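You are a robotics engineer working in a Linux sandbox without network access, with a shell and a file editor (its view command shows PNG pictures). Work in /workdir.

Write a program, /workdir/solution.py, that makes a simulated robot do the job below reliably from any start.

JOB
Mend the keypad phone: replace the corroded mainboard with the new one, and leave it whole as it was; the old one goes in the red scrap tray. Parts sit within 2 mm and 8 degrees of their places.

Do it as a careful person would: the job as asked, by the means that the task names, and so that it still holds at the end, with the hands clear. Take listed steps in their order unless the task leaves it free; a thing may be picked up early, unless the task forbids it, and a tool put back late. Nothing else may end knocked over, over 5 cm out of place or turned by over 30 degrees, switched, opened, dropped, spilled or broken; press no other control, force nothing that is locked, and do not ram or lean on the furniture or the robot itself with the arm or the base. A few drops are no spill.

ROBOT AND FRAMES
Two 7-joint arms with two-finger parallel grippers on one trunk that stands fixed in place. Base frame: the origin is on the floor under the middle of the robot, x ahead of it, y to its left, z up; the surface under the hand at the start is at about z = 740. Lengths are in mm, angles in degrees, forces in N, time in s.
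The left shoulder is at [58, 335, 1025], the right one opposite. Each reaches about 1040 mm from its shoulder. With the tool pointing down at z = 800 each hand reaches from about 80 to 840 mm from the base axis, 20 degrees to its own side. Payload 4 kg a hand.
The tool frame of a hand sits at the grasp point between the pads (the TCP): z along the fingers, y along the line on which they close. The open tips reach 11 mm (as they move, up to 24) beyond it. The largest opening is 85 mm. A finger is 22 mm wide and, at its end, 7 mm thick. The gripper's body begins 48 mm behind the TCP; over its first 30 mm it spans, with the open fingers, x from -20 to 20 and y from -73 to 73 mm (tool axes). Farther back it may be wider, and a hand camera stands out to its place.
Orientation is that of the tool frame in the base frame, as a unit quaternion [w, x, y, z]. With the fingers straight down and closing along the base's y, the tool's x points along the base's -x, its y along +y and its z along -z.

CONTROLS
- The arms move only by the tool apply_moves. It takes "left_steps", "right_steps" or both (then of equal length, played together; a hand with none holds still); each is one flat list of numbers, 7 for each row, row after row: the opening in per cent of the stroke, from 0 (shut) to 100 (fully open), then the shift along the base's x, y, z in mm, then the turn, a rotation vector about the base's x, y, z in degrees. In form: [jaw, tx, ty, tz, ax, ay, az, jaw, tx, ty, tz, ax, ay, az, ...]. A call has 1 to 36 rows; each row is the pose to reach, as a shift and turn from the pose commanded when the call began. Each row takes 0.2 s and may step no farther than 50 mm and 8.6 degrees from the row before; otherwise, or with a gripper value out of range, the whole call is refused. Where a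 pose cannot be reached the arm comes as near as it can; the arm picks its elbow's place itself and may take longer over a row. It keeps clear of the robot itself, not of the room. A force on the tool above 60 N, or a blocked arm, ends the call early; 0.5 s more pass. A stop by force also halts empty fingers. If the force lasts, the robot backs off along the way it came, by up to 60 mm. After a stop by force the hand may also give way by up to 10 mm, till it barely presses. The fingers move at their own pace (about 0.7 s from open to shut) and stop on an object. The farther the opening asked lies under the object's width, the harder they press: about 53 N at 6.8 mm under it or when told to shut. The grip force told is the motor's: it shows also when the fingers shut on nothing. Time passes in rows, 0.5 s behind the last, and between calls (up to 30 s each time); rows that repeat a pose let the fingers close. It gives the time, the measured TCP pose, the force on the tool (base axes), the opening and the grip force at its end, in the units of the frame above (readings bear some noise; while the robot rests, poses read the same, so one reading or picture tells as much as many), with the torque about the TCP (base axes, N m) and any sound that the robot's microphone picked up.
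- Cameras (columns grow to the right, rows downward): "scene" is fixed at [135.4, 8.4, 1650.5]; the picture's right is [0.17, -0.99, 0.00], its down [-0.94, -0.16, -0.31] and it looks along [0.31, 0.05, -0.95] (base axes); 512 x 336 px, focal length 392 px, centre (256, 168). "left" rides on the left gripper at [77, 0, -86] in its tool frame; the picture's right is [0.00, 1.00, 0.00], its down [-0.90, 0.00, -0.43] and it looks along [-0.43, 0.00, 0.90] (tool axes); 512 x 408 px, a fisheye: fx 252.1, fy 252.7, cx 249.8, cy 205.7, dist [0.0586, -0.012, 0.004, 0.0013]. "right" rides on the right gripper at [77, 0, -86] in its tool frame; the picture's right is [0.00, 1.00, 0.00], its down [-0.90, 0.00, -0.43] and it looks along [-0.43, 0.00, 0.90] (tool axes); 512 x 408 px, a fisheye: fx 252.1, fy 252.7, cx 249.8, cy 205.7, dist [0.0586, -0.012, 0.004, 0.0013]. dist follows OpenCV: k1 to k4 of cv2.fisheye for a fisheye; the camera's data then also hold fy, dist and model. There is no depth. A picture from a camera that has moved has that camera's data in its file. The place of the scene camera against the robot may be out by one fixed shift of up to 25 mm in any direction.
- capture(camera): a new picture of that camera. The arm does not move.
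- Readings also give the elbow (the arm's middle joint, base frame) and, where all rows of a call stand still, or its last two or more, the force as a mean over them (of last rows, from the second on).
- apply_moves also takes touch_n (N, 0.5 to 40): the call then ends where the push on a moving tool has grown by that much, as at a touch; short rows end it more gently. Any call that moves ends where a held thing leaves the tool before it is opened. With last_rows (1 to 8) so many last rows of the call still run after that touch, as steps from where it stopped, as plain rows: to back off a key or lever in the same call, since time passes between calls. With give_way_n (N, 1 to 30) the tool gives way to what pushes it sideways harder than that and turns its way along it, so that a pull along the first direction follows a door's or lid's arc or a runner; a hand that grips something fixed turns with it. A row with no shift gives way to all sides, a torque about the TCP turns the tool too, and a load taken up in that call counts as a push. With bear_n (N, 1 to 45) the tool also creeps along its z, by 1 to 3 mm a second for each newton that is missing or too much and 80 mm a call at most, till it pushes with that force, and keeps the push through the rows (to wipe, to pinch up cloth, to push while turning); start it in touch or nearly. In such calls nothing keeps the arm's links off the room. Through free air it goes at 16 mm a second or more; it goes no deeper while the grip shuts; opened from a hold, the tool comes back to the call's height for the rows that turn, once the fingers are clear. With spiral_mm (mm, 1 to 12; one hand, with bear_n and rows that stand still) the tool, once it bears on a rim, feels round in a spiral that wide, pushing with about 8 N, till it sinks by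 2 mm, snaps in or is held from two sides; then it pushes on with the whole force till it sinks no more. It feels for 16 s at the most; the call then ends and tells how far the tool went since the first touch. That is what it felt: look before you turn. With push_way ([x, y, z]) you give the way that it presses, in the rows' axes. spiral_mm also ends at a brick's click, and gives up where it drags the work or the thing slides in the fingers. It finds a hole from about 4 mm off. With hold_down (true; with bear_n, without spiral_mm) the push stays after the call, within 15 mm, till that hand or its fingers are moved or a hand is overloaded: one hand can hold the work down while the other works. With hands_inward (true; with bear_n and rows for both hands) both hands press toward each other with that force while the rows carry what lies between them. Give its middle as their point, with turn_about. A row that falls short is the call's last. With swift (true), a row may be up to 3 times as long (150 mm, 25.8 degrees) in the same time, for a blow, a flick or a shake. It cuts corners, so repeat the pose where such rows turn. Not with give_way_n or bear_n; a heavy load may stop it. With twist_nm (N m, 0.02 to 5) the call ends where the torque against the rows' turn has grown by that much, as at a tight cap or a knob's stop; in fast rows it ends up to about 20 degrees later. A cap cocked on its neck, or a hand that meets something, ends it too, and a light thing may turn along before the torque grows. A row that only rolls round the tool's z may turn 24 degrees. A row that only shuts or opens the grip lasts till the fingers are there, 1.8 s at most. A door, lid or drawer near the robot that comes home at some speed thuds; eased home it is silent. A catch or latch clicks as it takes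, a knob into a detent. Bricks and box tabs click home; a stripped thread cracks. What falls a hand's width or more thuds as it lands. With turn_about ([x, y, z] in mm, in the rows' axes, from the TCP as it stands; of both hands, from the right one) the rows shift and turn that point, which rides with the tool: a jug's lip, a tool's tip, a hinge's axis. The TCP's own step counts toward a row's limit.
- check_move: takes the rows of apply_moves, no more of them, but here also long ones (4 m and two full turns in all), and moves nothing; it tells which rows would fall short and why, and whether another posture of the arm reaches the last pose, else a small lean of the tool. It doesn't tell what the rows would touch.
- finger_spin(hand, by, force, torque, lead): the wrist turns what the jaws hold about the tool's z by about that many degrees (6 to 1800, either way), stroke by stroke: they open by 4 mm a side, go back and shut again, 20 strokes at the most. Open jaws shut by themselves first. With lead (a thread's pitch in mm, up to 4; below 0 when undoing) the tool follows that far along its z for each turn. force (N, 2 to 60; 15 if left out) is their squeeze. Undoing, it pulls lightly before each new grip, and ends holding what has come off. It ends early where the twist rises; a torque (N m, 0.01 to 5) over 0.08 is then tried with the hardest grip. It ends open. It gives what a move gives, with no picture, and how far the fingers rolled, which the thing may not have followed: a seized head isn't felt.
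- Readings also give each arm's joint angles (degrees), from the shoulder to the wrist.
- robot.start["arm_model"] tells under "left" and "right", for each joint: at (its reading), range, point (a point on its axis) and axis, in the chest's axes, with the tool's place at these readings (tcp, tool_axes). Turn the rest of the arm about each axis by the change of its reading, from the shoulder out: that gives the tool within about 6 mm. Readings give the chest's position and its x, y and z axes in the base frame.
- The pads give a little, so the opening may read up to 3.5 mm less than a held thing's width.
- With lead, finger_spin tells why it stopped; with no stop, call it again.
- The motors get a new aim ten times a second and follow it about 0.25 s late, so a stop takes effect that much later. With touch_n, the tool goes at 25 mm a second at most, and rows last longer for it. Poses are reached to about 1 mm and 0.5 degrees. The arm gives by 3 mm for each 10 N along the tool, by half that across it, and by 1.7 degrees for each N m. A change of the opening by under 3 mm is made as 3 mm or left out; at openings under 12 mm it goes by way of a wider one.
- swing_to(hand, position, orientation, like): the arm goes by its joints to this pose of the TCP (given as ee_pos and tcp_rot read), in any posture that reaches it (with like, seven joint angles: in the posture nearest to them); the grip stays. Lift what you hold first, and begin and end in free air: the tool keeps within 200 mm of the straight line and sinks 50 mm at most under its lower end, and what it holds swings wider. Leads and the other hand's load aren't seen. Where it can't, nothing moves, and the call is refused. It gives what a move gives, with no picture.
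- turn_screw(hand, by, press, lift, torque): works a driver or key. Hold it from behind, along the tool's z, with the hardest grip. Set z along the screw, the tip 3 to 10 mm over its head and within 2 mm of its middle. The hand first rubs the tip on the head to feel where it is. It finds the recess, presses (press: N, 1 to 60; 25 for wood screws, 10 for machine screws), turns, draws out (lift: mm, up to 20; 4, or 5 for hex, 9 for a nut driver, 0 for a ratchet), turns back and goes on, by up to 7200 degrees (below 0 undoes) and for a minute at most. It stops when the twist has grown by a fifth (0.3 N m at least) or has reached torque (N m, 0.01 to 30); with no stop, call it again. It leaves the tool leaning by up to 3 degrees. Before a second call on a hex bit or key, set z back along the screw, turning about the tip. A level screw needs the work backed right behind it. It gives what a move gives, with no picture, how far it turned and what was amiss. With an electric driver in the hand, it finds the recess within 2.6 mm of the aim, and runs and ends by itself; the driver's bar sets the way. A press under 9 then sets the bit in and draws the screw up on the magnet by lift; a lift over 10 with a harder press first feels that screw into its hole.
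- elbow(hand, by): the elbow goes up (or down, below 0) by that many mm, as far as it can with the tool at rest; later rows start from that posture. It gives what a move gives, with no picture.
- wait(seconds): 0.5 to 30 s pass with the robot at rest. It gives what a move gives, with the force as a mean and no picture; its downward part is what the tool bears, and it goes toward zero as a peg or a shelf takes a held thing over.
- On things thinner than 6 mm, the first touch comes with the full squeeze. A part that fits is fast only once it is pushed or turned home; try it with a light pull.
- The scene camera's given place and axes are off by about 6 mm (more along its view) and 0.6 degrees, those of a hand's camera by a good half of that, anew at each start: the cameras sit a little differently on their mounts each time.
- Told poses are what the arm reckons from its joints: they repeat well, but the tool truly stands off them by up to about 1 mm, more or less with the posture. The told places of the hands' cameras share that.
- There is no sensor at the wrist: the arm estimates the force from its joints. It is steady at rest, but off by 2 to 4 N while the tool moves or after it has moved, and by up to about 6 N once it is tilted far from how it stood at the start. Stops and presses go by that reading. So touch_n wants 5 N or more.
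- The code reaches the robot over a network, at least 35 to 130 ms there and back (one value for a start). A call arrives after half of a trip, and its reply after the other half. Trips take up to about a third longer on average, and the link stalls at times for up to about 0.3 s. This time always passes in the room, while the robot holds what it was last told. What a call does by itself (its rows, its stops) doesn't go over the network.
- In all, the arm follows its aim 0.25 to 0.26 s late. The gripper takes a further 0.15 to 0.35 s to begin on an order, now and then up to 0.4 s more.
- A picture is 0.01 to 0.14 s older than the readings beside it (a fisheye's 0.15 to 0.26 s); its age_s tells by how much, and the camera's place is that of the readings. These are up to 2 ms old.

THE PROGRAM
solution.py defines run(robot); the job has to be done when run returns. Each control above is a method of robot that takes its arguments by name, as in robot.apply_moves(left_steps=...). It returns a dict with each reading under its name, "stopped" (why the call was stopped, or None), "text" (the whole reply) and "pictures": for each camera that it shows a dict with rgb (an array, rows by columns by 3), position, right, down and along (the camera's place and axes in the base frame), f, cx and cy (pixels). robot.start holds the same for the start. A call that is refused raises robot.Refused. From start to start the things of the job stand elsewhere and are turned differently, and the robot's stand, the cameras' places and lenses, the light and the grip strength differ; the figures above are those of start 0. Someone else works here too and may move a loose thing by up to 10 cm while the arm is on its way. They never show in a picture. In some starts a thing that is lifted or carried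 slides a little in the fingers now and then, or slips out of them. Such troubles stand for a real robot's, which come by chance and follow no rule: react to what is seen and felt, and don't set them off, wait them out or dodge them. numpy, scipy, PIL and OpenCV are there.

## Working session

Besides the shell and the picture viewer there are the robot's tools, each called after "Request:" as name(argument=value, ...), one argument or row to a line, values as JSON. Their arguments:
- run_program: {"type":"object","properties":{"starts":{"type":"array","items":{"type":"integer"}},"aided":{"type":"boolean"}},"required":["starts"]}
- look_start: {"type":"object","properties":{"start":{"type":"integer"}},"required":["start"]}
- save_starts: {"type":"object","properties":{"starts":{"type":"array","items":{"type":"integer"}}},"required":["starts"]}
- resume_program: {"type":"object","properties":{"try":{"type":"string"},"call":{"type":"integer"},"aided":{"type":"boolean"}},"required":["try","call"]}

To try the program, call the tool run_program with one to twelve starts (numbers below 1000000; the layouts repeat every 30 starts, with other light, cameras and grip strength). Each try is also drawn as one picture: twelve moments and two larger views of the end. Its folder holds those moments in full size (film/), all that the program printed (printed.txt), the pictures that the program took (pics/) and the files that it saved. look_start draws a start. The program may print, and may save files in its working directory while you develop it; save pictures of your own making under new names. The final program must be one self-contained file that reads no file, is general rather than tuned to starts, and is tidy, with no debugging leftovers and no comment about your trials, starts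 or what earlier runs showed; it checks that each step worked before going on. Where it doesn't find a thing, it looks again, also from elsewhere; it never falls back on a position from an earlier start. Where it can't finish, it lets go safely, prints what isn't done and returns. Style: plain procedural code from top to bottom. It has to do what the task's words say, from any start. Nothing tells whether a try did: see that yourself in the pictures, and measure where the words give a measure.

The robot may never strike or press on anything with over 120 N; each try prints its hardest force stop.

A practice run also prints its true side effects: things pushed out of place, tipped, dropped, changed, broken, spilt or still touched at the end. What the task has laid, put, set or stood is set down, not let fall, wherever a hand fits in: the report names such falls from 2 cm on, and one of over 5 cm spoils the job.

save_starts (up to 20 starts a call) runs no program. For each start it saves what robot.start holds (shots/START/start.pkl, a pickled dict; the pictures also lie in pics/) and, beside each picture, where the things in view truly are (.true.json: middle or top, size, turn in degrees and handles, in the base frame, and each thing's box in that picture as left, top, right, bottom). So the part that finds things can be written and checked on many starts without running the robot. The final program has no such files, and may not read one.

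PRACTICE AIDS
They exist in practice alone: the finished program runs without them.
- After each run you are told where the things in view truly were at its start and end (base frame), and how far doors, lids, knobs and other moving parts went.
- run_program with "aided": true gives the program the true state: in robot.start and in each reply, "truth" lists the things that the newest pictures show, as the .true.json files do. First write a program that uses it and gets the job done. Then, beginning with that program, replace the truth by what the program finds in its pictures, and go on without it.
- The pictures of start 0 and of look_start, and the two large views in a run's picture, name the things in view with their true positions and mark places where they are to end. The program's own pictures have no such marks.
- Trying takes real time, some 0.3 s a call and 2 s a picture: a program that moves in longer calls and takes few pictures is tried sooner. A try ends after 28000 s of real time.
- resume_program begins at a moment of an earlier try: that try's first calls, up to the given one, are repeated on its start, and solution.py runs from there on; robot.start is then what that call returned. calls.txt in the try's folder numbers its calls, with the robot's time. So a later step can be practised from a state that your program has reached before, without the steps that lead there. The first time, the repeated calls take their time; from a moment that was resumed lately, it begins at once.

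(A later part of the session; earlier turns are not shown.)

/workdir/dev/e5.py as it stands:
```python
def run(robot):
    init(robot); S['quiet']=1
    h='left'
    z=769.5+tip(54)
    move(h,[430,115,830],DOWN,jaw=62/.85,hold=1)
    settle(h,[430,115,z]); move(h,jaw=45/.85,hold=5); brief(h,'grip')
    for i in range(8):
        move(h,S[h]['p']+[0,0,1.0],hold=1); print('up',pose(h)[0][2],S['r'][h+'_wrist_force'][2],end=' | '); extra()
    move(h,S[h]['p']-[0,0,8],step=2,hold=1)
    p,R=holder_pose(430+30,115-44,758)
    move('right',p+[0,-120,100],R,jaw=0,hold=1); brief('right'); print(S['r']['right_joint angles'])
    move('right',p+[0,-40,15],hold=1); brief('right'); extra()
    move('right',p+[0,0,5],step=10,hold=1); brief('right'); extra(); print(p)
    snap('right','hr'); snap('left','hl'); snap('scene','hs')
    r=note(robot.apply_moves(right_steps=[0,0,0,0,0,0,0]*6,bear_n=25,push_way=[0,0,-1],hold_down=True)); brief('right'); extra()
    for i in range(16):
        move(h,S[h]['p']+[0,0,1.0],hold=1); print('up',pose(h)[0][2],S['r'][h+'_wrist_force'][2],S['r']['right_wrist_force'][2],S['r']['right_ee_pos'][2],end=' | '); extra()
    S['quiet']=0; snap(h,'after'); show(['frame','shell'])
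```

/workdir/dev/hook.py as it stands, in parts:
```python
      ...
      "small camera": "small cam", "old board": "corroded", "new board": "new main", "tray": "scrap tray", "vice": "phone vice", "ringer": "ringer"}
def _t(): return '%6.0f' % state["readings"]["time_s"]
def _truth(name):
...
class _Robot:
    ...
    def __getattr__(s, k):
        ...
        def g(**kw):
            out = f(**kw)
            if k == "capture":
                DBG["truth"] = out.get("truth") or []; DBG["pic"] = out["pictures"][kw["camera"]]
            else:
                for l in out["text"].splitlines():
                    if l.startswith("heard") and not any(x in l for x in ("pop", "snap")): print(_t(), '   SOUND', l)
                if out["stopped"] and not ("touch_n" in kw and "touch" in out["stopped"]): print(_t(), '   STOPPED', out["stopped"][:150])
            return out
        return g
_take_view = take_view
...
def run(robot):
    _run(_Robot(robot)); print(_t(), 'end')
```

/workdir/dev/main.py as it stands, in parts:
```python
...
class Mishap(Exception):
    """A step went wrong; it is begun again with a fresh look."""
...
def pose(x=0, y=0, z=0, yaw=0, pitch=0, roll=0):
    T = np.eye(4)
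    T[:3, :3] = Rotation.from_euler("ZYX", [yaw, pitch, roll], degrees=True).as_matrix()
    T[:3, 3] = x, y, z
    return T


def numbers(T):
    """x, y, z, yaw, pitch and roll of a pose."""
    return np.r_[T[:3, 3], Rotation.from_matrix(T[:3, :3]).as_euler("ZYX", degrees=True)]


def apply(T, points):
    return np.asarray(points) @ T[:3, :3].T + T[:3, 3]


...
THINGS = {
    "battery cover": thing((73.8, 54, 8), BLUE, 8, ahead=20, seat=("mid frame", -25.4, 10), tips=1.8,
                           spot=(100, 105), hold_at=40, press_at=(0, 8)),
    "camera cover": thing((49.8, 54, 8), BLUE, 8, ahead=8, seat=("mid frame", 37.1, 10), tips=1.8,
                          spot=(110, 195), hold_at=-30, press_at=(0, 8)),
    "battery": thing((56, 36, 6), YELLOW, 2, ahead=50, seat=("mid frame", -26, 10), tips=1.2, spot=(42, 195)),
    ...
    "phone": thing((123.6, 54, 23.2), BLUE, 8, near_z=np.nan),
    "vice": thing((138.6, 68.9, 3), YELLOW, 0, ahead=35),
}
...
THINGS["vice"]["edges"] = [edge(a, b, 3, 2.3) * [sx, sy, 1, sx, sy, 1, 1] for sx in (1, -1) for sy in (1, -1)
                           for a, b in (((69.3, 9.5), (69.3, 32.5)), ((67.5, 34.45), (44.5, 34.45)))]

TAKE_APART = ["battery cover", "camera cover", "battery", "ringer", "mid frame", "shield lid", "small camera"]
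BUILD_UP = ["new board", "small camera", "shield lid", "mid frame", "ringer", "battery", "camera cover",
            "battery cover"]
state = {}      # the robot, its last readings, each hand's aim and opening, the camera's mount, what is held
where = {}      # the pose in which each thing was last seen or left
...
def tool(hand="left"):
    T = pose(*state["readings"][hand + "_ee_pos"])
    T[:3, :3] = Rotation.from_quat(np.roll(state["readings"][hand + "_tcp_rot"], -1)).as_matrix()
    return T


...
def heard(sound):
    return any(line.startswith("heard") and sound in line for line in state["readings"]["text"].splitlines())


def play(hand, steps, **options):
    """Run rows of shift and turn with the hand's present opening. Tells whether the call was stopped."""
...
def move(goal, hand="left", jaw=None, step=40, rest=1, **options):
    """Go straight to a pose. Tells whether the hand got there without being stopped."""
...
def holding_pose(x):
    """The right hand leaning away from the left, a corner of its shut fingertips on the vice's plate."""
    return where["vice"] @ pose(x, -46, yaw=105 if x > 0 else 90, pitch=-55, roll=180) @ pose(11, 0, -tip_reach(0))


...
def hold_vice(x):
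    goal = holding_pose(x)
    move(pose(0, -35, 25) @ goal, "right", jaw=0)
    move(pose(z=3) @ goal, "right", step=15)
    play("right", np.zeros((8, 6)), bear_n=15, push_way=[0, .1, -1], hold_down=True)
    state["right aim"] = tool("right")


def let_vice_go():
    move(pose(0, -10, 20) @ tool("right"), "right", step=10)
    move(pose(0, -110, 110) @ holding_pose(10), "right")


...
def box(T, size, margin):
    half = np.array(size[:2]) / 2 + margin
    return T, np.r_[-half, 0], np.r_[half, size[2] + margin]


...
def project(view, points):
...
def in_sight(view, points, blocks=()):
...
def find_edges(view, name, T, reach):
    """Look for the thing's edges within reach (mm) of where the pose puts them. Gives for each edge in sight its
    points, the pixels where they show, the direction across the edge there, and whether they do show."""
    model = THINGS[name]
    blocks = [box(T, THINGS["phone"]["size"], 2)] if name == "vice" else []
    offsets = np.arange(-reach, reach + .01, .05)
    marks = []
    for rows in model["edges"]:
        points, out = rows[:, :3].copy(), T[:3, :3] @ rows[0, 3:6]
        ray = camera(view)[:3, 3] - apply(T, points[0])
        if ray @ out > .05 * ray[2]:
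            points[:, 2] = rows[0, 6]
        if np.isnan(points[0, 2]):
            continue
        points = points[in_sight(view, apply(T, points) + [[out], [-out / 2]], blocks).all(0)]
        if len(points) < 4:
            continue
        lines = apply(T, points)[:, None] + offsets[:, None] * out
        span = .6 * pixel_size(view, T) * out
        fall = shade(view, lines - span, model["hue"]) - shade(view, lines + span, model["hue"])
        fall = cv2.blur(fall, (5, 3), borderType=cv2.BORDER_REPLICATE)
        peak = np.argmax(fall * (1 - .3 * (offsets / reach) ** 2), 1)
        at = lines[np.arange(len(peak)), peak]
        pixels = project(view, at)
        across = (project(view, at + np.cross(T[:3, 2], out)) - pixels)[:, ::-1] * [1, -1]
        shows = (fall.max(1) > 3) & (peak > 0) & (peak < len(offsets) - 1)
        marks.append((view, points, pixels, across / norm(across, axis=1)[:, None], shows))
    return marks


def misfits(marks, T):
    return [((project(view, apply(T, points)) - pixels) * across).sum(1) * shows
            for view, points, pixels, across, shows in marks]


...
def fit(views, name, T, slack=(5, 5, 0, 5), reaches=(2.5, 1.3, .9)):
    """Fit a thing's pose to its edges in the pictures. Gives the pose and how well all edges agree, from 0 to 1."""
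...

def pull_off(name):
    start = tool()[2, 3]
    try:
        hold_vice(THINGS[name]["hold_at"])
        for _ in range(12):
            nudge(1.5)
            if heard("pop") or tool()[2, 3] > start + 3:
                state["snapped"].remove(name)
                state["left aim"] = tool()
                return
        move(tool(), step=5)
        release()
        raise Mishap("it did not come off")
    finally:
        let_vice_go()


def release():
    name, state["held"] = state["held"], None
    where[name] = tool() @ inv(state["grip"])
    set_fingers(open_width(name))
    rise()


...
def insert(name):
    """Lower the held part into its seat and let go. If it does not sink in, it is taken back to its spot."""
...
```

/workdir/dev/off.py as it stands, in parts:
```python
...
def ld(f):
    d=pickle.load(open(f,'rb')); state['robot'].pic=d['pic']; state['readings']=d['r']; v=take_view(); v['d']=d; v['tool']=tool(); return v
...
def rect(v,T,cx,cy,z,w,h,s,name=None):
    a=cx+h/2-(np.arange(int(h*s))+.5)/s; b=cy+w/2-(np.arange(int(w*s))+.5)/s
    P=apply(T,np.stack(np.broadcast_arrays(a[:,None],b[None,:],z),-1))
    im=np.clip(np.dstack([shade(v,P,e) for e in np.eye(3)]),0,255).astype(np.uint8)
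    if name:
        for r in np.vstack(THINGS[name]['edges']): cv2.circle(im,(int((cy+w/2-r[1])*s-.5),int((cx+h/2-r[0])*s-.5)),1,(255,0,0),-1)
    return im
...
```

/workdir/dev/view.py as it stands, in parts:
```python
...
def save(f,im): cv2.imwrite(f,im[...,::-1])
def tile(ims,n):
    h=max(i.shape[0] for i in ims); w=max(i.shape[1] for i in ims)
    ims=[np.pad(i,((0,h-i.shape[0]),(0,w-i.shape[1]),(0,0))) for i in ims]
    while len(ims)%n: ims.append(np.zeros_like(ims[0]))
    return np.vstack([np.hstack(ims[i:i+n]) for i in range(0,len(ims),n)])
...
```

View /workdir/start0/pics/000_scene.png

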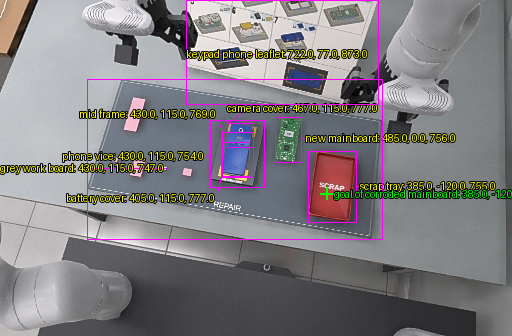

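```bash
cd /workdir; sed -n 340,374p dev/main.py; cat runs/023_start9/printed.txt | cut -c1-220 | head -90
```

```text
def search(view, name, around, radius, turn):
    """Slide a thing's outline over the picture, on the level of a pose and within a radius and a turn of it.
    Gives the best few (score, pose), the score running from 0 to 1."""
    model = THINGS[name]
    length, width, top = model["size"]
    cell = max(pixel_size(view, around), length / 80)
    inner = int(radius / cell)
    half = inner + int(np.hypot(length, width) / 2 / cell) + 4
    axis = np.arange(-half, half + 1) * cell
    points = apply(around, np.stack(np.broadcast_arrays(axis[None, :], axis[:, None], top), -1))
    layers = np.dstack([shade(view, points, model["hue"]), in_sight(view, points)]).astype(np.float32)
    stride = min(8, 200 / length)
    best, yaws = np.zeros((2, 2 * inner + 1, 2 * inner + 1), np.float32)
    for yaw in np.arange(-int(turn / stride), int(turn / stride) + 1) * stride:
        turned = cv2.warpAffine(layers, cv2.getRotationMatrix2D((half, half), yaw, 1), layers.shape[:2])
        slope = [cv2.Sobel(turned[..., 0], cv2.CV_32F, 1 - k, k) / 4 for k in (0, 1)]
        power = slope[0] ** 2 + slope[1] ** 2 + 25
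        sides = []
        for rows in model["edges"]:
            fall = np.maximum(0, -float(rows[0, 3]) * slope[0] - float(rows[0, 4]) * slope[1])
            match = np.where(turned[..., 1] > .99, fall ** 2 / power, .35)
            corners = np.rint(rows[:, :2] / cell).astype(int) + half - inner
            sides.append(np.mean([match[y:y + len(best), x:x + len(best)] for x, y in corners], 0))
        score = cv2.warpAffine(np.mean(sides, 0) - np.std(sides, 0) / 2,
                               cv2.getRotationMatrix2D((inner, inner), -yaw, 1), best.shape)
        yaws[score > best] = yaw
        best = np.maximum(best, score)
    found = []
    for _ in range(3):
        _, score, _, (x, y) = cv2.minMaxLoc(best)
        found.append((score, around @ pose((x - inner) * cell, (y - inner) * cell, yaw=yaws[y, x])))
        cv2.circle(best, (x, y), int(width / cell), 0, -1)
    return found

    23    STOPPED stopped in row 13 (left hand): the force on the tool changed by as much as was asked; the commanded pose now lies on the row's line, as far along as t
    26 calibrated q 1.00 [ 2.8 -5.7 -7.4  0.3  0.1  0.4] [379.7  64.6 758.3  -0.3   0.    0. ] err  -0.3  -0.4 z  0.3 yaw -0.3 tilt 0
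    29 v006 look vice          ok s 0.64 q 1.00 d [ 0.1 -0.2  0.1] lvl 0.0 err  -0.2  -0.6 z  0.3 yaw -0.2 tilt 0
    31 v007 look battery cover ok s 0.96 q 1.00 d [-1.  -0.4 -0.1] lvl 15.0 err  -1.6  -0.9 z  0.3 yaw -0.3 tilt 0
[16.4 -4N] [16.4 -6N] [21.4 0N pop]
    56      picked battery cover grip [ 0.8  0.  21.7] tips 1.8 op 53.9 g 43.2 q 1.00
    61    STOPPED stopped in row 16 (left hand): the force on the tool changed by as much as was asked; the commanded pose now lies on the row's line, as far along as t
    65      release battery cover lvl -11.6
    70 v009 look battery cover ok s 0.99 q 1.00 d [ 1.7 -0.7  0. ] lvl -12.0 err  -0.1  -0.6 z  0.3 yaw -0.2 tilt 0
    72 v010 look vice          ok s 0.84 q 1.00 d [-0.2  0.1 -0.1] lvl 0.0 err  -0.5  -0.6 z  0.3 yaw -0.2 tilt 0
    74 v011 look camera cover  ok s 0.98 q 1.00 d [-0.  -0.1  0. ] lvl 15.0 err  -0.4  -0.8 z  0.3 yaw -0.2 tilt 0
    83    STOPPED stopped in row 1 (right hand): the arm was blocked (upper arm on something outside); the commanded pose is now the measured one
    87    STOPPED stopped in row 9 (right hand): the arm was blocked; the commanded pose is now the measured one
[16.9 -1N] [17.0 -7N] [17.5 -10N] [23.2 1N pop]
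    96    STOPPED stopped in row 2 (right hand): the arm was blocked (upper arm on something outside); the commanded pose is now the measured one
    97    STOPPED stopped in row 2 (right hand): the arm was blocked; the commanded pose is now the measured one
    98      picked camera cover grip [ 0.9  0.  21.8] tips 1.9 op 53.9 g 44.0 q 1.00
   104    STOPPED stopped in row 15 (left hand): the force on the tool changed by as much as was asked; the commanded pose now lies on the row's line, as far along as t
   108      release camera cover lvl -11.9
   113 v013 look camera cover  ok s 0.98 q 1.00 d [ 1.  -1.2  0.1] lvl -12.0 err  -0.4  -0.1 z  0.3 yaw -0.2 tilt 0
   115 v014 look vice          NO s 0.85 q 0.00 d [-0.2 -0.1  0. ] lvl 0.0 err  -0.7  -0.7 z  0.3 yaw -0.2 tilt 0
The vice is not where it was; searching.
   119 v016 look vice          NO s 0.84 q 0.00 d [ 0. -0. -0.] lvl 0.0 err  -2.2  -0.6 z  0.3 yaw -0.2 tilt 0
   123 v018 look vice          ok s 0.84 q 1.00 d [ 0.3  1.4 -0. ] lvl 0.0 err  -0.5  -0.6 z  0.3 yaw -0.2 tilt 0
   124 v019 look battery       ok s 0.99 q 1.00 d [-0.  -0.4 -0.1] lvl 15.0 err  -0.5  -0.9 z  0.3 yaw -0.3 tilt 0
   134      picked battery grip [ 0.1  0.  24. ] tips 1.2 op 36.0 g 25.2 q 1.00
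   139    STOPPED stopped in row 15 (left hand): the force on the tool changed by as much as was asked; the commanded pose now lies on the row's line, as far along as t
   143      release battery lvl -11.9
   148 v021 look battery       ok s 0.99 q 1.00 d [ 1.1 -0.9 -0.1] lvl -12.0 err  -0.4  -0.5 z  0.3 yaw -0.4 tilt 0
   150 v022 look vice          NO s 0.69 q 0.00 d [-0.1 -0.3  0. ] lvl 0.0 err  -0.5  -0.9 z  0.3 yaw -0.2 tilt 0
The vice is not where it was; searching.
   154 v024 look vice          ok s 0.69 q 1.00 d [-0.  -0.2 -0. ] lvl 0.0 err  -0.5  -0.8 z  0.3 yaw -0.2 tilt 0
   156 v025 look ringer        ok s 0.87 q 1.00 d [-0.6  0.2  0. ] lvl 15.0 err  -1.0  -0.7 z  0.3 yaw -0.2 tilt 0
   164      picked ringer grip [ 0.1  0.  25.4] tips 1.2 op 18.0 g 25.1 q 1.00
   169    STOPPED stopped in row 17 (left hand): the force on the tool changed by as much as was asked; the commanded pose now lies on the row's line, as far along as t
   173      release ringer lvl -12.5
   178 v027 look ringer        ok s 0.73 q 1.00 d [ 0.2 -0.2 -0.4] lvl -12.0 err  -0.2  -0.6 z  0.3 yaw -0.6 tilt 0
   180 v028 look vice          ok s 0.68 q 1.00 d [-0.  -0.1  0. ] lvl 0.0 err  -0.5  -0.9 z  0.3 yaw -0.2 tilt 0
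   182 v029 look mid frame     ok s 0.97 q 0.89 d [-0.  -0.1 -0. ] lvl 5.0 err  -0.5  -1.0 z  0.3 yaw -0.3 tilt 0
[7.9 -2N] [7.9 -5N] [8.0 -9N] [8.0 -12N] [8.1 -14N] [17.5 1N pop]
   202    STOPPED stopped in row 4 (right hand): the arm was blocked; the commanded pose is now the measured one
   204      picked mid frame grip [-0.3  0.  23.3] tips 3.4 op 53.9 g 43.5 q 1.00
   210    STOPPED stopped in row 4 (left hand): the force on the tool changed by as much as was asked; the commanded pose now lies on the row's line, as far along as th
   212      release mid frame lvl 0.8
   216 v031 look mid frame     NO s 0.67 q 0.33 d [-4.2 -0.6 -1.4] lvl -4.0 err  -5.3  -0.2 z -4.7 yaw -1.6 tilt 0
The mid frame is not where it was; searching.
   223 v033 look mid frame     NO s 0.76 q 0.43 d [2.4 0.6 1.6] lvl -4.0 err  -0.3   0.9 z -4.7 yaw -0.3 tilt 0
   224 v034 look mid frame     NO s 0.52 q 0.04 d [ 2.7 -3.1 -0. ] lvl -12.0 err  -6.1  -2.8 z -12.7 yaw -0.3 tilt 0
   226 v035 look mid frame     NO s 0.50 q 0.04 d [-8.4  7.4 -0.2] lvl -4.0 err  16.5 -69.8 z -4.7 yaw -0.4 tilt 0
   233 v037 look mid frame     NO s 0.79 q 0.37 d [1.  0.7 1.7] lvl -4.0 err  -0.4  -1.1 z -4.7 yaw -0.2 tilt 0
   234 v038 look mid frame     NO s 0.54 q -0.00 d [2.2 2.6 1.6] lvl -12.0 err  -5.4  -2.4 z -12.7 yaw -0.3 tilt 0
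   240 v040 look mid frame     NO s 0.76 q 0.22 d [-4.1 -3.9 -0.1] lvl -4.0 err  -6.4  -1.3 z -4.7 yaw -0.3 tilt 0
   242 v041 look mid frame     NO s 0.52 q 0.10 d [ 3.4 -5.1 -4.2] lvl -12.0 err  -5.1  -1.0 z -12.7 yaw -4.4 tilt 0
   243 v042 look mid frame     NO s 0.47 q 0.42 d [-0.4 -4.4  6.6] lvl -12.0 err  24.4 -81.0 z -12.7 yaw -0.1 tilt 0
   249 v044 look mid frame     NO s 0.57 q 0.05 d [ 5.  -1.3 -1.6] lvl -12.0 err   0.5  -2.6 z -12.7 yaw -0.2 tilt 0
   251 v045 look mid frame     NO s 0.84 q 0.36 d [-1.9  0.5 -0. ] lvl -4.0 err  -4.8  -1.0 z -4.7 yaw -0.3 tilt 0
   257 v047 look mid frame     NO s 0.68 q 0.32 d [-3.1 -0.6 -1.4] lvl -4.0 err  -4.6   0.1 z -4.7 yaw -1.6 tilt 0
   259 v048 look mid frame     NO s 0.56 q 0.01 d [-6.3 -3.5 -0.1] lvl -12.0 err  -6.3  -2.9 z -12.7 yaw -0.3 tilt 0
   260 v049 look mid frame     NO s 0.49 q 0.17 d [-10.9   7.2  -0. ] lvl -4.0 err  16.7 -69.7 z -4.7 yaw -0.3 tilt 0
   272 v052 look mid frame     NO s 0.51 q 0.18 d [ 1.1  0.8 -2.1] lvl -12.0 err  26.8 -77.0 z -12.7 yaw -7.2 tilt 0
   274 v053 look mid frame     NO s 0.50 q 0.25 d [-7.3 13.2 -0.2] lvl -4.0 err  16.8 -70.6 z -4.7 yaw -0.5 tilt 0
   276 v054 look mid frame     NO s 0.38 q 0.20 d [ 2.4 -0.  -0.1] lvl -12.0 err  71.0 -170.8 z -12.7 yaw -0.3 tilt 0
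Stopped: the mid frame was not found. Not done: take out the mid frame, take out the shield lid, take out the small camera, put the old board in the scrap tray, fit the new board, fit the small camera, fit the shield lid
   277 end
```

```bash
cd /workdir; cat > /tmp/a.py <<'E'
import sys; sys.path.insert(0,'dev')
from off import *
ims=[]
for f in ['023_start0/v006','023_start9/v014','023_start9/v006','023_start9/v005','023_start9/v008','023_start9/v030']:
    v=ld(f'runs/{f}.pkl'); state['mount']=v['d']['mount']; state['held']=None
    V=v['d']['where']['vice']
    im=v['d']['pic']['rgb'].copy()
    for rows in THINGS['vice']['edges']:
        P=apply(V,rows[:,:3]); out=V[:3,:3]@rows[0,3:6]
        ok=in_sight(v,P+[[out],[-out/2]],[box(V,THINGS['phone']['size'],2)]).all(0)
        for p,o in zip(project(v,P),ok): cv2.circle(im,(int(p[0]),int(p[1])),1,(0,255,0) if o else (255,0,0),-1)
    print(f,numbers(inv(V)@v['tool'])[:3],len(find_edges(v,'vice',V,2.5)))
    ims.append(im)
save('/tmp/o.png',tile(ims,3))
E
python /tmp/a.py
```

```text
Traceback (most recent call last):
  File "/tmp/a.py", line 5, in <module>
    v=ld(f'runs/{f}.pkl'); state['mount']=v['d']['mount']; state['held']=None
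  File "/workdir/dev/off.py", line 10, in ld
    d=pickle.load(open(f,'rb')); state['robot'].pic=d['pic']; state['readings']=d['r']; v=take_view(); v['d']=d; v['tool']=tool(); return v
                                                                                          ~~~~~~~~~^^
  File "/workdir/dev/main.py", line 300, in take_view
    if state["held"]:
       ~~~~~^^^^^^^^
KeyError: 'held'
```

View /tmp/o.png

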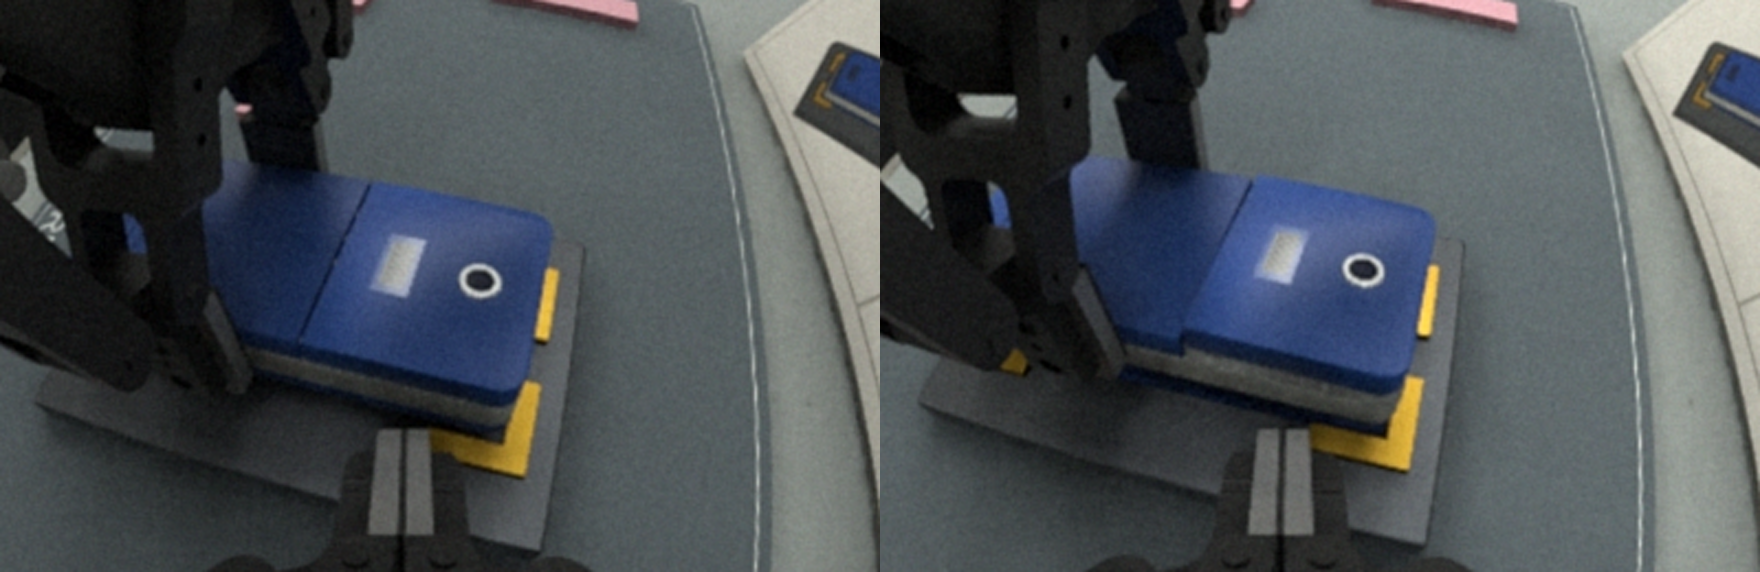

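```bash
cd /workdir; sed -i "s/state\['readings'\]=d\['r'\]; v=take_view()/state['readings']=d['r']; state['held']=d.get('held'); state['grip']=d.get('grip'); state['mount']=d.get('mount',state['mount']); v=take_view()/" dev/off.py; python /tmp/a.py
```

```text
023_start0/v006 [-41.91  -0.42  51.69] 0
023_start9/v014 [-42.32  -0.08  51.42] 4
023_start9/v006 [-42.5   -0.28  51.32] 4
023_start9/v005 [-29.88   0.03  76.6 ] 6
023_start9/v008 [-25.76   0.27  55.02] 4
023_start9/v030 [ 0.02 -0.19 55.02] 3
```

View /tmp/o.png

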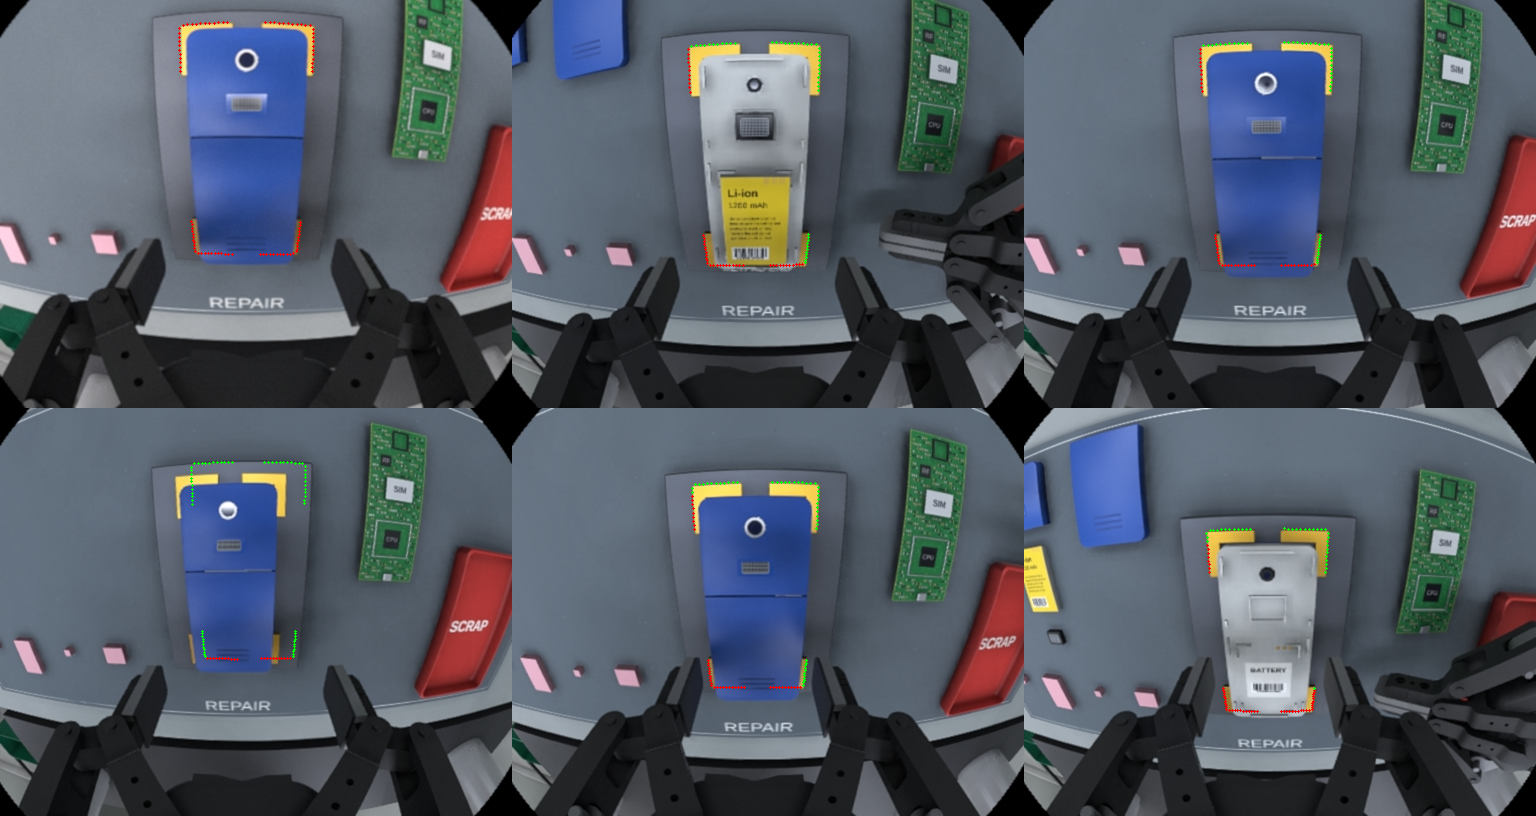

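```bash
cd /workdir; grep -h "look mid" runs/023_start{0,15,26}/printed.txt | head -8; cat > /tmp/a.py <<'E'
import sys; sys.path.insert(0,'dev')
from off import *
ims=[]
for f in ['023_start26/v031','023_start9/v029']:
    v=ld(f'runs/{f}.pkl')
    T=v['d']['where']['mid frame']
    T,q=fit([v],'mid frame',T)
    mk=find_edges(v,'mid frame',T,.9)
    print(q,[(np.round(m.mean(),2),np.round(np.mean(np.abs(m)<.8),2),k[4].mean()) for m,k in zip(misfits(mk,T),mk)])
    ims.append(rect(v,T,0,0,10,75,140,6,'mid frame'))
    ims.append(rect(v,T,0,0,10,75,140,6))
save('/tmp/o.png',tile(ims,4))
E
python /tmp/a.py
```

```text
   178 v031 look mid frame     NO s 0.98 q 0.30 d [-0.1 -0.2 -0.1] lvl 5.0 err  -0.5  -1.4 z  0.8 yaw -0.0 tilt 0
   184 v033 look mid frame     NO s 0.79 q 0.43 d [ 0.4  0.9 -0. ] lvl 0.0 err  -0.1  -0.3 z -4.2 yaw  0.1 tilt 0
   186 v034 look mid frame     NO s 0.56 q 0.35 d [5.  1.2 0.1] lvl 15.0 err   3.0   0.1 z 10.8 yaw  0.2 tilt 0
   187 v035 look mid frame     NO s 0.80 q 0.31 d [-1.9  0.5 -0.3] lvl 9.0 err  -0.9  -0.7 z  4.8 yaw -0.2 tilt 0
   193 v037 look mid frame     NO s 0.82 q 0.30 d [-2.1 -1.8 -0.5] lvl 9.0 err  -0.9  -2.0 z  4.8 yaw -0.5 tilt 0
   194 v038 look mid frame     NO s 0.58 q 0.25 d [ 0.6 -2.4  0. ] lvl 23.0 err   9.5   2.0 z 18.8 yaw  0.1 tilt 0
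   195 v039 look mid frame     NO s 0.59 q 0.28 d [ 5.  -6.2 -0.3] lvl 15.0 err   3.1  -3.3 z 10.8 yaw -0.2 tilt 0
   206 v041 look mid frame     NO s 0.58 q 0.32 d [ 4.9  5.1 -0.1] lvl 15.0 err   2.7  -0.1 z 10.8 yaw -0.0 tilt 0
0.2983066429386804 [(np.float64(-0.3), np.float64(0.84), np.float64(1.0)), (np.float64(-0.18), np.float64(1.0), np.float64(1.0)), (np.float64(-0.94), np.float64(0.05), np.float64(1.0)), (np.float64(-0.16), np.float64(0.93), np.float64(1.0))]
0.9074074074074074 [(np.float64(0.1), np.float64(0.95), np.float64(1.0)), (np.float64(0.14), np.float64(0.91), np.float64(1.0)), (np.float64(0.02), np.float64(1.0), np.float64(1.0)), (np.float64(0.15), np.float64(0.93), np.float64(0.9814814814814815))]
```

View /tmp/o.png

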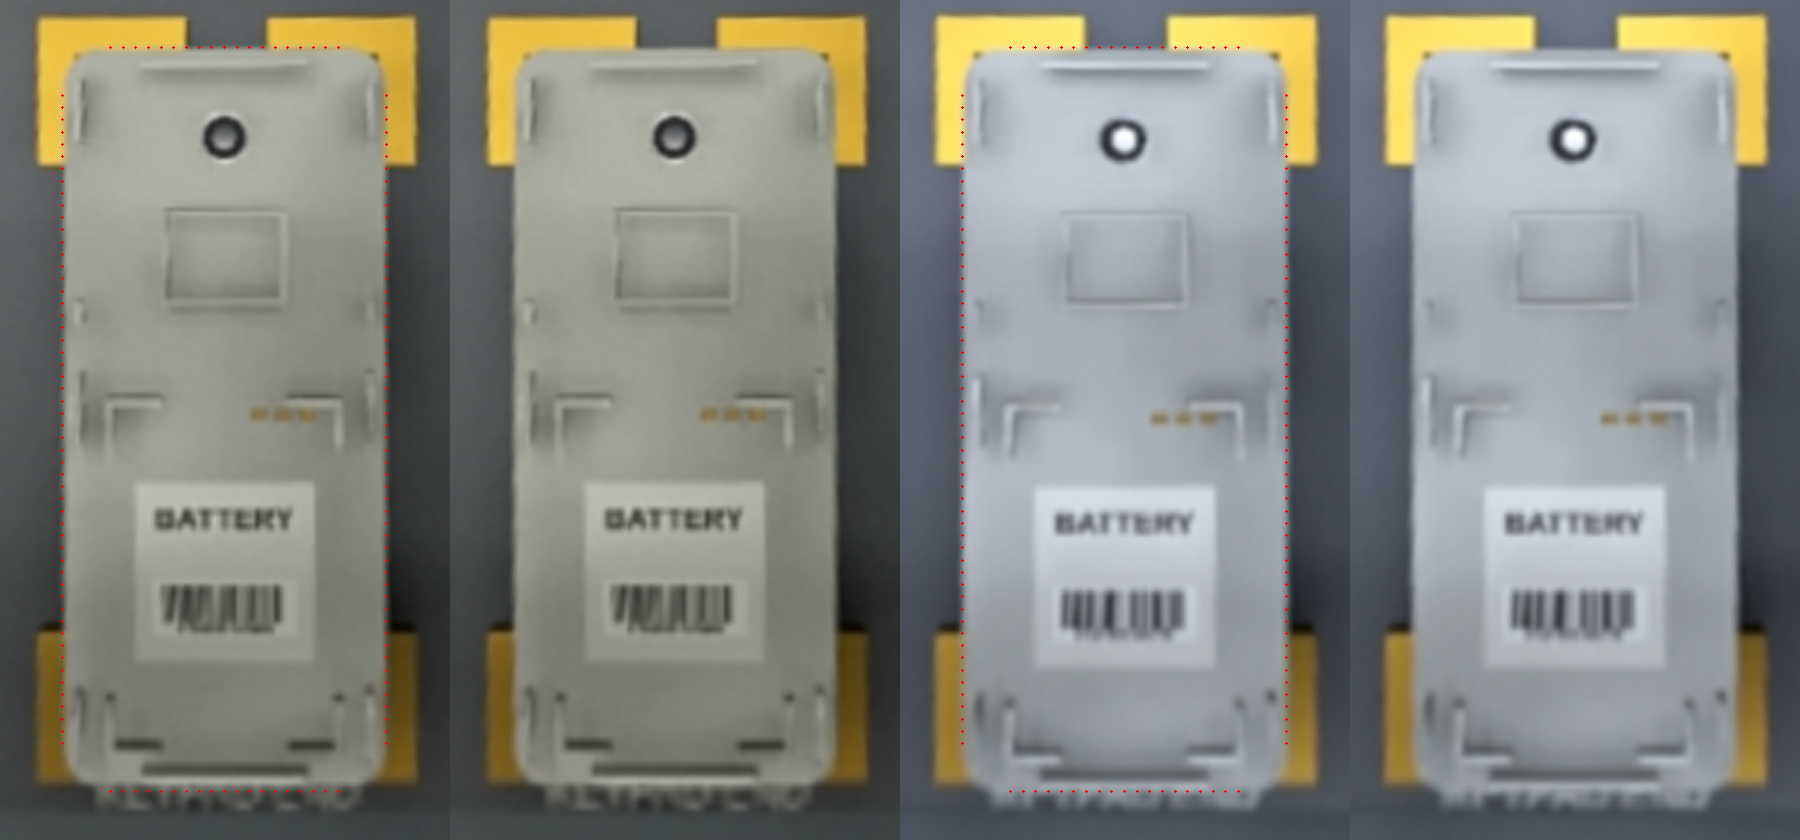

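```bash
cd /workdir; python - <<'E'
s=open('dev/main.py').read()
def rep(a,b):
    global s
    assert s.count(a)==1,(a,s.count(a)); s=s.replace(a,b)
rep('box(T, THINGS["phone"]["size"], 2)','box(T, THINGS["phone"]["size"], .3)')
rep('YELLOW, 0, ahead=35)','YELLOW, 0, ahead=50)')
rep('''for a, b in (((69.3, 9.5), (69.3, 32.5)), ((67.5, 34.45), (44.5, 34.45)))]
''','''for a, b in (((69.3, 9.5), (69.3, 32.5)), ((67.5, 34.45), (44.5, 34.45)))]
# Lettering on the vice runs into the frame's edge at the keypad end.
del THINGS["mid frame"]["edges"][2]
''')
rep('hold_at=-30','hold_at=70')
rep('yaw=105 if x > 0 else 90','yaw=105')
rep('bear_n=15','bear_n=25')
a=s.index('def pull_off(name):'); b=s.index('def release():')
s=s[:a]+'''def pull_off(name):
    """Lever a gripped part off over its left rim; a straight pull could draw the whole phone out of the vice."""
    start = tool()
    rim = apply(where[name], (0, THINGS[name]["size"][1] / 2, 0)) - start[:3, 3]
    try:
        hold_vice(THINGS[name]["hold_at"])
        for _ in range(16):
            play("left", [np.r_[0, 0, 0, -.4 * start[:3, 0]]] * 3, turn_about=rim.tolist())
            if heard("pop"):
                state["snapped"].remove(name)
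                break
        state["left aim"] = tool()
        if name in state["snapped"]:
            move(start, step=5)
            release()
            raise Mishap("it did not come off")
        move(pose(z=10) @ start, step=5)
    finally:
        let_vice_go()


'''+s[b:]
open('dev/main.py','w').write(s)
h=open('dev/hook.py').read()
h=h.replace('''not ("touch_n" in kw and "touch" in out["stopped"])''','''"changed by as much as was asked" not in out["stopped"]''')
h=h.replace('''def _t():''','''_LOG = open('log.txt', 'a'); _print = print
def print(*a, **k):
    k.pop('flush', None); _print(*a, file=_LOG, flush=True, **k)
def _t():''')
h=h.replace('''            return out
        return g''','''                if "turn_about" in kw:
                    print('<%.0fN %.2fNm r%.1f z%.1f%s>' % (out["left_wrist_force"][2], out["left_wrist_torque"][0], (Rotation.from_quat(np.roll(out["left_tcp_rot"], -1)).as_euler("ZYX", degrees=True)[2] % 360) - 180, out["left_ee_pos"][2] - where["vice"][2, 3], ' POP' * ("pop" in out["text"])), end='\\n' if "pop" in out["text"] else '')
            return out
        return g''')
h=h.replace("print(_t(), 'end')","print(_t(), 'end'); _print(open('log.txt').read()[-200:])")
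open('dev/hook.py','w').write(h)
E
cat dev/main.py dev/hook.py > solution.py; nproc; free -g | head -2
```

```text
2
               total        used        free      shared  buff/cache   available
Mem:               3           0           3           0           0           3
```

Request:
run_program(
  starts=[0,1,2,9,15,26],
  aided=true,
)

```text
start 0: the program ran to its end; ended at 345 s after 266 calls; force stops 0; side effects: none; picture: runs/030_start0/film.png
truly, at the start (base frame, mm): new mainboard middle [485.0, 0.0, 756.0], turned -90.0 degrees; front shell middle [430.0, 115.0, 763.0], turned -90.0 degrees; mid frame middle [430.0, 115.0, 769.0], turned -90.0 degrees; battery cover middle [405.0, 115.0, 777.0], turned -90.0 degrees; camera cover middle [467.0, 115.0, 777.0], turned -90.0 degrees; red scrap tray top [385.0, -120.0, 750.0], turned -90.0 degrees; scrap tray middle [385.0, -120.0, 755.0], turned -90.0 degrees; phone vice middle [430.0, 115.0, 754.0], turned -90.0 degrees; grey work board middle [430.0, 115.0, 747.0], turned -90.0 degrees; keypad phone leaflet middle [722.0, 77.0, 873.0], turned -95.0 degrees
truly, at the end (base frame, mm): new mainboard middle [485.0, 0.0, 756.0], turned -90.0 degrees; small camera middle [478.0, 117.0, 771.0], turned -89.0 degrees; slim battery middle [471.0, 309.0, 749.0], turned -90.0 degrees; ringer middle [417.0, 309.0, 749.0], turned -90.0 degrees; front shell middle [431.0, 116.0, 763.0], turned -89.0 degrees; mid frame middle [431.0, 116.0, 769.0], turned -89.0 degrees; battery cover middle [530.0, 219.0, 750.0], turned -90.0 degrees; camera cover middle [540.0, 309.0, 750.0], turned -90.0 degrees; red scrap tray top [386.0, -119.0, 750.0], turned -90.0 degrees; scrap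 tray middle [386.0, -119.0, 755.0], turned -90.0 degrees; phone vice middle [431.0, 116.0, 754.0], turned -89.0 degrees; grey work board middle [431.0, 116.0, 747.0], turned -90.0 degrees; keypad phone leaflet middle [722.0, 77.0, 873.0], turned -95.0 degrees
e old board in the scrap tray, fit the new board, fit the small camera, fit the shield lid, fit the mid frame, fit the ringer, fit the battery, fit the camera cover, fit the battery cover.
   345 end

start 1: the program ran to its end; ended at 511 s after 347 calls; force stops 0; side effects: none; picture: runs/030_start1/film.png
truly, at the start (base frame, mm): new mainboard middle [435.0, 50.0, 756.0], turned -90.0 degrees; front shell middle [380.0, 165.0, 763.0], turned -90.0 degrees; mid frame middle [380.0, 165.0, 769.0], turned -90.0 degrees; battery cover middle [355.0, 165.0, 777.0], turned -90.0 degrees; camera cover middle [417.0, 165.0, 777.0], turned -90.0 degrees; red scrap tray top [335.0, -70.0, 750.0], turned -90.0 degrees; scrap tray middle [335.0, -70.0, 755.0], turned -90.0 degrees; keypad phone leaflet middle [700.0, 119.0, 873.0], turned -95.0 degrees; phone vice middle [380.0, 165.0, 754.0], turned -90.0 degrees; grey work board middle [380.0, 165.0, 747.0], turned -90.0 degrees
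truly, at the end (base frame, mm): new mainboard middle [380.0, 167.0, 768.0], turned -89.0 degrees; shield lid middle [356.0, 166.0, 769.0], turned -89.0 degrees; small camera middle [427.0, 167.0, 771.0], turned -89.0 degrees; slim battery middle [423.0, 358.0, 749.0], turned -90.0 degrees; ringer middle [368.0, 359.0, 749.0], turned -90.0 degrees; front shell middle [380.0, 166.0, 763.0], turned -89.0 degrees; mid frame middle [436.0, 439.0, 752.0], turned -90.0 degrees; battery cover middle [480.0, 269.0, 750.0], turned -90.0 degrees; camera cover middle [490.0, 358.0, 750.0], turned -90.0 degrees; corroded mainboard middle [335.0, -70.0, 752.0], turned -90.0 degrees; red scrap tray top [335.0, -69.0, 750.0], turned -90.0 degrees; phone vice middle [380.0, 166.0, 754.0], turned -89.0 degrees; grey work board middle [380.0, 166.0, 747.0], turned -90.0 degrees; scrap tray middle [335.0, -69.0, 755.0], turned -90.0 degrees; keypad phone leaflet middle [700.0, 119.0, 873.0], turned -95.0 degrees
ot come down beside it.
Stopped: the mid frame could not be brought to its place. Not done: fit the mid frame, fit the ringer, fit the battery, fit the camera cover, fit the battery cover.
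   511 end

start 2: the program ran to its end; ended at 625 s after 406 calls; force stops 0; side effects: none; picture: runs/030_start2/film.png
truly, at the start (base frame, mm): new mainboard middle [485.0, 50.0, 756.0], turned -90.0 degrees; front shell middle [430.0, 165.0, 763.0], turned -90.0 degrees; mid frame middle [430.0, 165.0, 769.0], turned -90.0 degrees; battery cover middle [405.0, 165.0, 777.0], turned -90.0 degrees; camera cover middle [467.0, 165.0, 777.0], turned -90.0 degrees; red scrap tray top [385.0, -70.0, 750.0], turned -90.0 degrees; scrap tray middle [385.0, -70.0, 755.0], turned -90.0 degrees; phone vice middle [430.0, 165.0, 754.0], turned -90.0 degrees; grey work board middle [430.0, 165.0, 747.0], turned -90.0 degrees; keypad phone leaflet middle [725.0, 239.0, 873.0], turned -89.0 degrees
truly, at the end (base frame, mm): new mainboard middle [432.0, 167.0, 768.0], turned -89.0 degrees; shield lid middle [408.0, 166.0, 769.0], turned -89.0 degrees; small camera middle [479.0, 168.0, 771.0], turned -90.0 degrees; slim battery middle [472.0, 360.0, 749.0], turned -90.0 degrees; ringer middle [418.0, 360.0, 749.0], turned -90.0 degrees; front shell middle [432.0, 167.0, 763.0], turned -89.0 degrees; mid frame middle [485.0, 439.0, 752.0], turned -90.0 degrees; battery cover middle [530.0, 269.0, 750.0], turned -89.0 degrees; camera cover middle [541.0, 360.0, 750.0], turned -90.0 degrees; corroded mainboard middle [385.0, -69.0, 752.0], turned -90.0 degrees; red scrap tray top [386.0, -69.0, 750.0], turned -90.0 degrees; keypad phone leaflet middle [725.0, 239.0, 873.0], turned -89.0 degrees; phone vice middle [432.0, 167.0, 754.0], turned -89.0 degrees; grey work board middle [431.0, 166.0, 747.0], turned -90.0 degrees; scrap tray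 middle [386.0, -69.0, 755.0], turned -90.0 degrees
ot come down beside it.
Stopped: the mid frame could not be brought to its place. Not done: fit the mid frame, fit the ringer, fit the battery, fit the camera cover, fit the battery cover.
   625 end

start 9: the program ran to its end; ended at 509 s after 326 calls; force stops 0; side effects: none; picture: runs/030_start9/film.png
truly, at the start (base frame, mm): new mainboard middle [435.0, -50.0, 756.0], turned -90.0 degrees; front shell middle [380.0, 65.0, 763.0], turned -90.0 degrees; mid frame middle [380.0, 65.0, 769.0], turned -90.0 degrees; battery cover middle [355.0, 65.0, 777.0], turned -90.0 degrees; camera cover middle [417.0, 65.0, 777.0], turned -90.0 degrees; red scrap tray top [335.0, -170.0, 750.0], turned -90.0 degrees; keypad phone leaflet middle [684.0, 73.0, 873.0], turned -100.0 degrees; phone vice middle [380.0, 65.0, 754.0], turned -90.0 degrees; grey work board middle [380.0, 65.0, 747.0], turned -90.0 degrees; scrap tray middle [335.0, -170.0, 755.0], turned -90.0 degrees
truly, at the end (base frame, mm): new mainboard middle [381.0, 67.0, 768.0], turned -89.0 degrees; shield lid middle [357.0, 67.0, 769.0], turned -89.0 degrees; small camera middle [428.0, 68.0, 771.0], turned -89.0 degrees; slim battery middle [423.0, 259.0, 749.0], turned -90.0 degrees; ringer middle [369.0, 260.0, 749.0], turned -91.0 degrees; front shell middle [381.0, 67.0, 763.0], turned -89.0 degrees; mid frame middle [437.0, 339.0, 752.0], turned -90.0 degrees; battery cover middle [481.0, 169.0, 750.0], turned -90.0 degrees; camera cover middle [492.0, 259.0, 750.0], turned -90.0 degrees; corroded mainboard middle [336.0, -170.0, 752.0], turned -90.0 degrees; red scrap tray top [335.0, -169.0, 750.0], turned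 -90.0 degrees; phone vice middle [381.0, 67.0, 754.0], turned -89.0 degrees; grey work board middle [380.0, 66.0, 747.0], turned -90.0 degrees; scrap tray middle [335.0, -169.0, 755.0], turned -90.0 degrees; keypad phone leaflet middle [684.0, 73.0, 873.0], turned -100.0 degrees
ot come down beside it.
Stopped: the mid frame could not be brought to its place. Not done: fit the mid frame, fit the ringer, fit the battery, fit the camera cover, fit the battery cover.
   509 end

start 15: the program ran to its end; ended at 278 s after 196 calls; force stops 0; side effects: none; picture: runs/030_start15/film.png
truly, at the start (base frame, mm): new mainboard middle [485.0, 50.0, 756.0], turned -90.0 degrees; front shell middle [430.0, 165.0, 763.0], turned -90.0 degrees; mid frame middle [430.0, 165.0, 769.0], turned -90.0 degrees; battery cover middle [405.0, 165.0, 777.0], turned -90.0 degrees; camera cover middle [467.0, 165.0, 777.0], turned -90.0 degrees; red scrap tray top [385.0, -70.0, 750.0], turned -90.0 degrees; scrap tray middle [385.0, -70.0, 755.0], turned -90.0 degrees; phone vice middle [430.0, 165.0, 754.0], turned -90.0 degrees; grey work board middle [430.0, 165.0, 747.0], turned -90.0 degrees; keypad phone leaflet middle [745.0, 227.0, 873.0], turned -88.0 degrees
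truly, at the end (base frame, mm): new mainboard middle [485.0, 51.0, 756.0], turned -90.0 degrees; shield lid middle [407.0, 167.0, 769.0], turned -89.0 degrees; small camera middle [478.0, 168.0, 771.0], turned -89.0 degrees; slim battery middle [471.0, 360.0, 749.0], turned -90.0 degrees; ringer middle [417.0, 360.0, 749.0], turned -90.0 degrees; front shell middle [431.0, 167.0, 763.0], turned -89.0 degrees; mid frame middle [456.0, 289.0, 757.0], turned -94.0 degrees; battery cover middle [530.0, 271.0, 750.0], turned -90.0 degrees; camera cover middle [539.0, 360.0, 750.0], turned -90.0 degrees; corroded mainboard middle [431.0, 167.0, 768.0], turned -89.0 degrees; red scrap tray top [385.0, -69.0, 750.0], turned -90.0 degrees; scrap tray middle [385.0, -69.0, 755.0], turned -90.0 degrees; phone vice middle [431.0, 167.0, 754.0], turned -89.0 degrees; grey work board middle [430.0, 166.0, 747.0], turned -90.0 degrees; keypad phone leaflet middle [745.0, 227.0, 873.0], turned -88.0 degrees
e old board in the scrap tray, fit the new board, fit the small camera, fit the shield lid, fit the mid frame, fit the ringer, fit the battery, fit the camera cover, fit the battery cover.
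   278 end

start 26: the program ran to its end; ended at 581 s after 398 calls; force stops 0; side effects: none; picture: runs/030_start26/film.png
truly, at the start (base frame, mm): new mainboard middle [535.0, 50.0, 756.0], turned -90.0 degrees; front shell middle [480.0, 165.0, 763.0], turned -90.0 degrees; mid frame middle [480.0, 165.0, 769.0], turned -90.0 degrees; battery cover middle [455.0, 165.0, 777.0], turned -90.0 degrees; camera cover middle [517.0, 165.0, 777.0], turned -90.0 degrees; red scrap tray top [435.0, -70.0, 750.0], turned -90.0 degrees; scrap tray middle [435.0, -70.0, 755.0], turned -90.0 degrees; phone vice middle [480.0, 165.0, 754.0], turned -90.0 degrees; grey work board middle [480.0, 165.0, 747.0], turned -90.0 degrees; keypad phone leaflet middle [765.0, 240.0, 873.0], turned -86.0 degrees
truly, at the end (base frame, mm): new mainboard middle [481.0, 168.0, 768.0], turned -89.0 degrees; shield lid middle [457.0, 167.0, 769.0], turned -89.0 degrees; small camera middle [528.0, 169.0, 771.0], turned -89.0 degrees; slim battery middle [521.0, 360.0, 749.0], turned -90.0 degrees; ringer middle [467.0, 360.0, 749.0], turned -90.0 degrees; front shell middle [481.0, 168.0, 763.0], turned -89.0 degrees; mid frame middle [534.0, 440.0, 752.0], turned -90.0 degrees; battery cover middle [580.0, 270.0, 750.0], turned -90.0 degrees; camera cover middle [590.0, 360.0, 750.0], turned -90.0 degrees; corroded mainboard middle [435.0, -68.0, 752.0], turned -90.0 degrees; red scrap tray top [436.0, -69.0, 750.0], turned -90.0 degrees; keypad phone leaflet middle [765.0, 240.0, 873.0], turned -86.0 degrees; phone vice middle [481.0, 168.0, 754.0], turned -89.0 degrees; scrap tray middle [436.0, -69.0, 755.0], turned -90.0 degrees; grey work board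 middle [480.0, 166.0, 747.0], turned -90.0 degrees
ot come down beside it.
Stopped: the mid frame could not be brought to its place. Not done: fit the mid frame, fit the ringer, fit the battery, fit the camera cover, fit the battery cover.
   581 end
```

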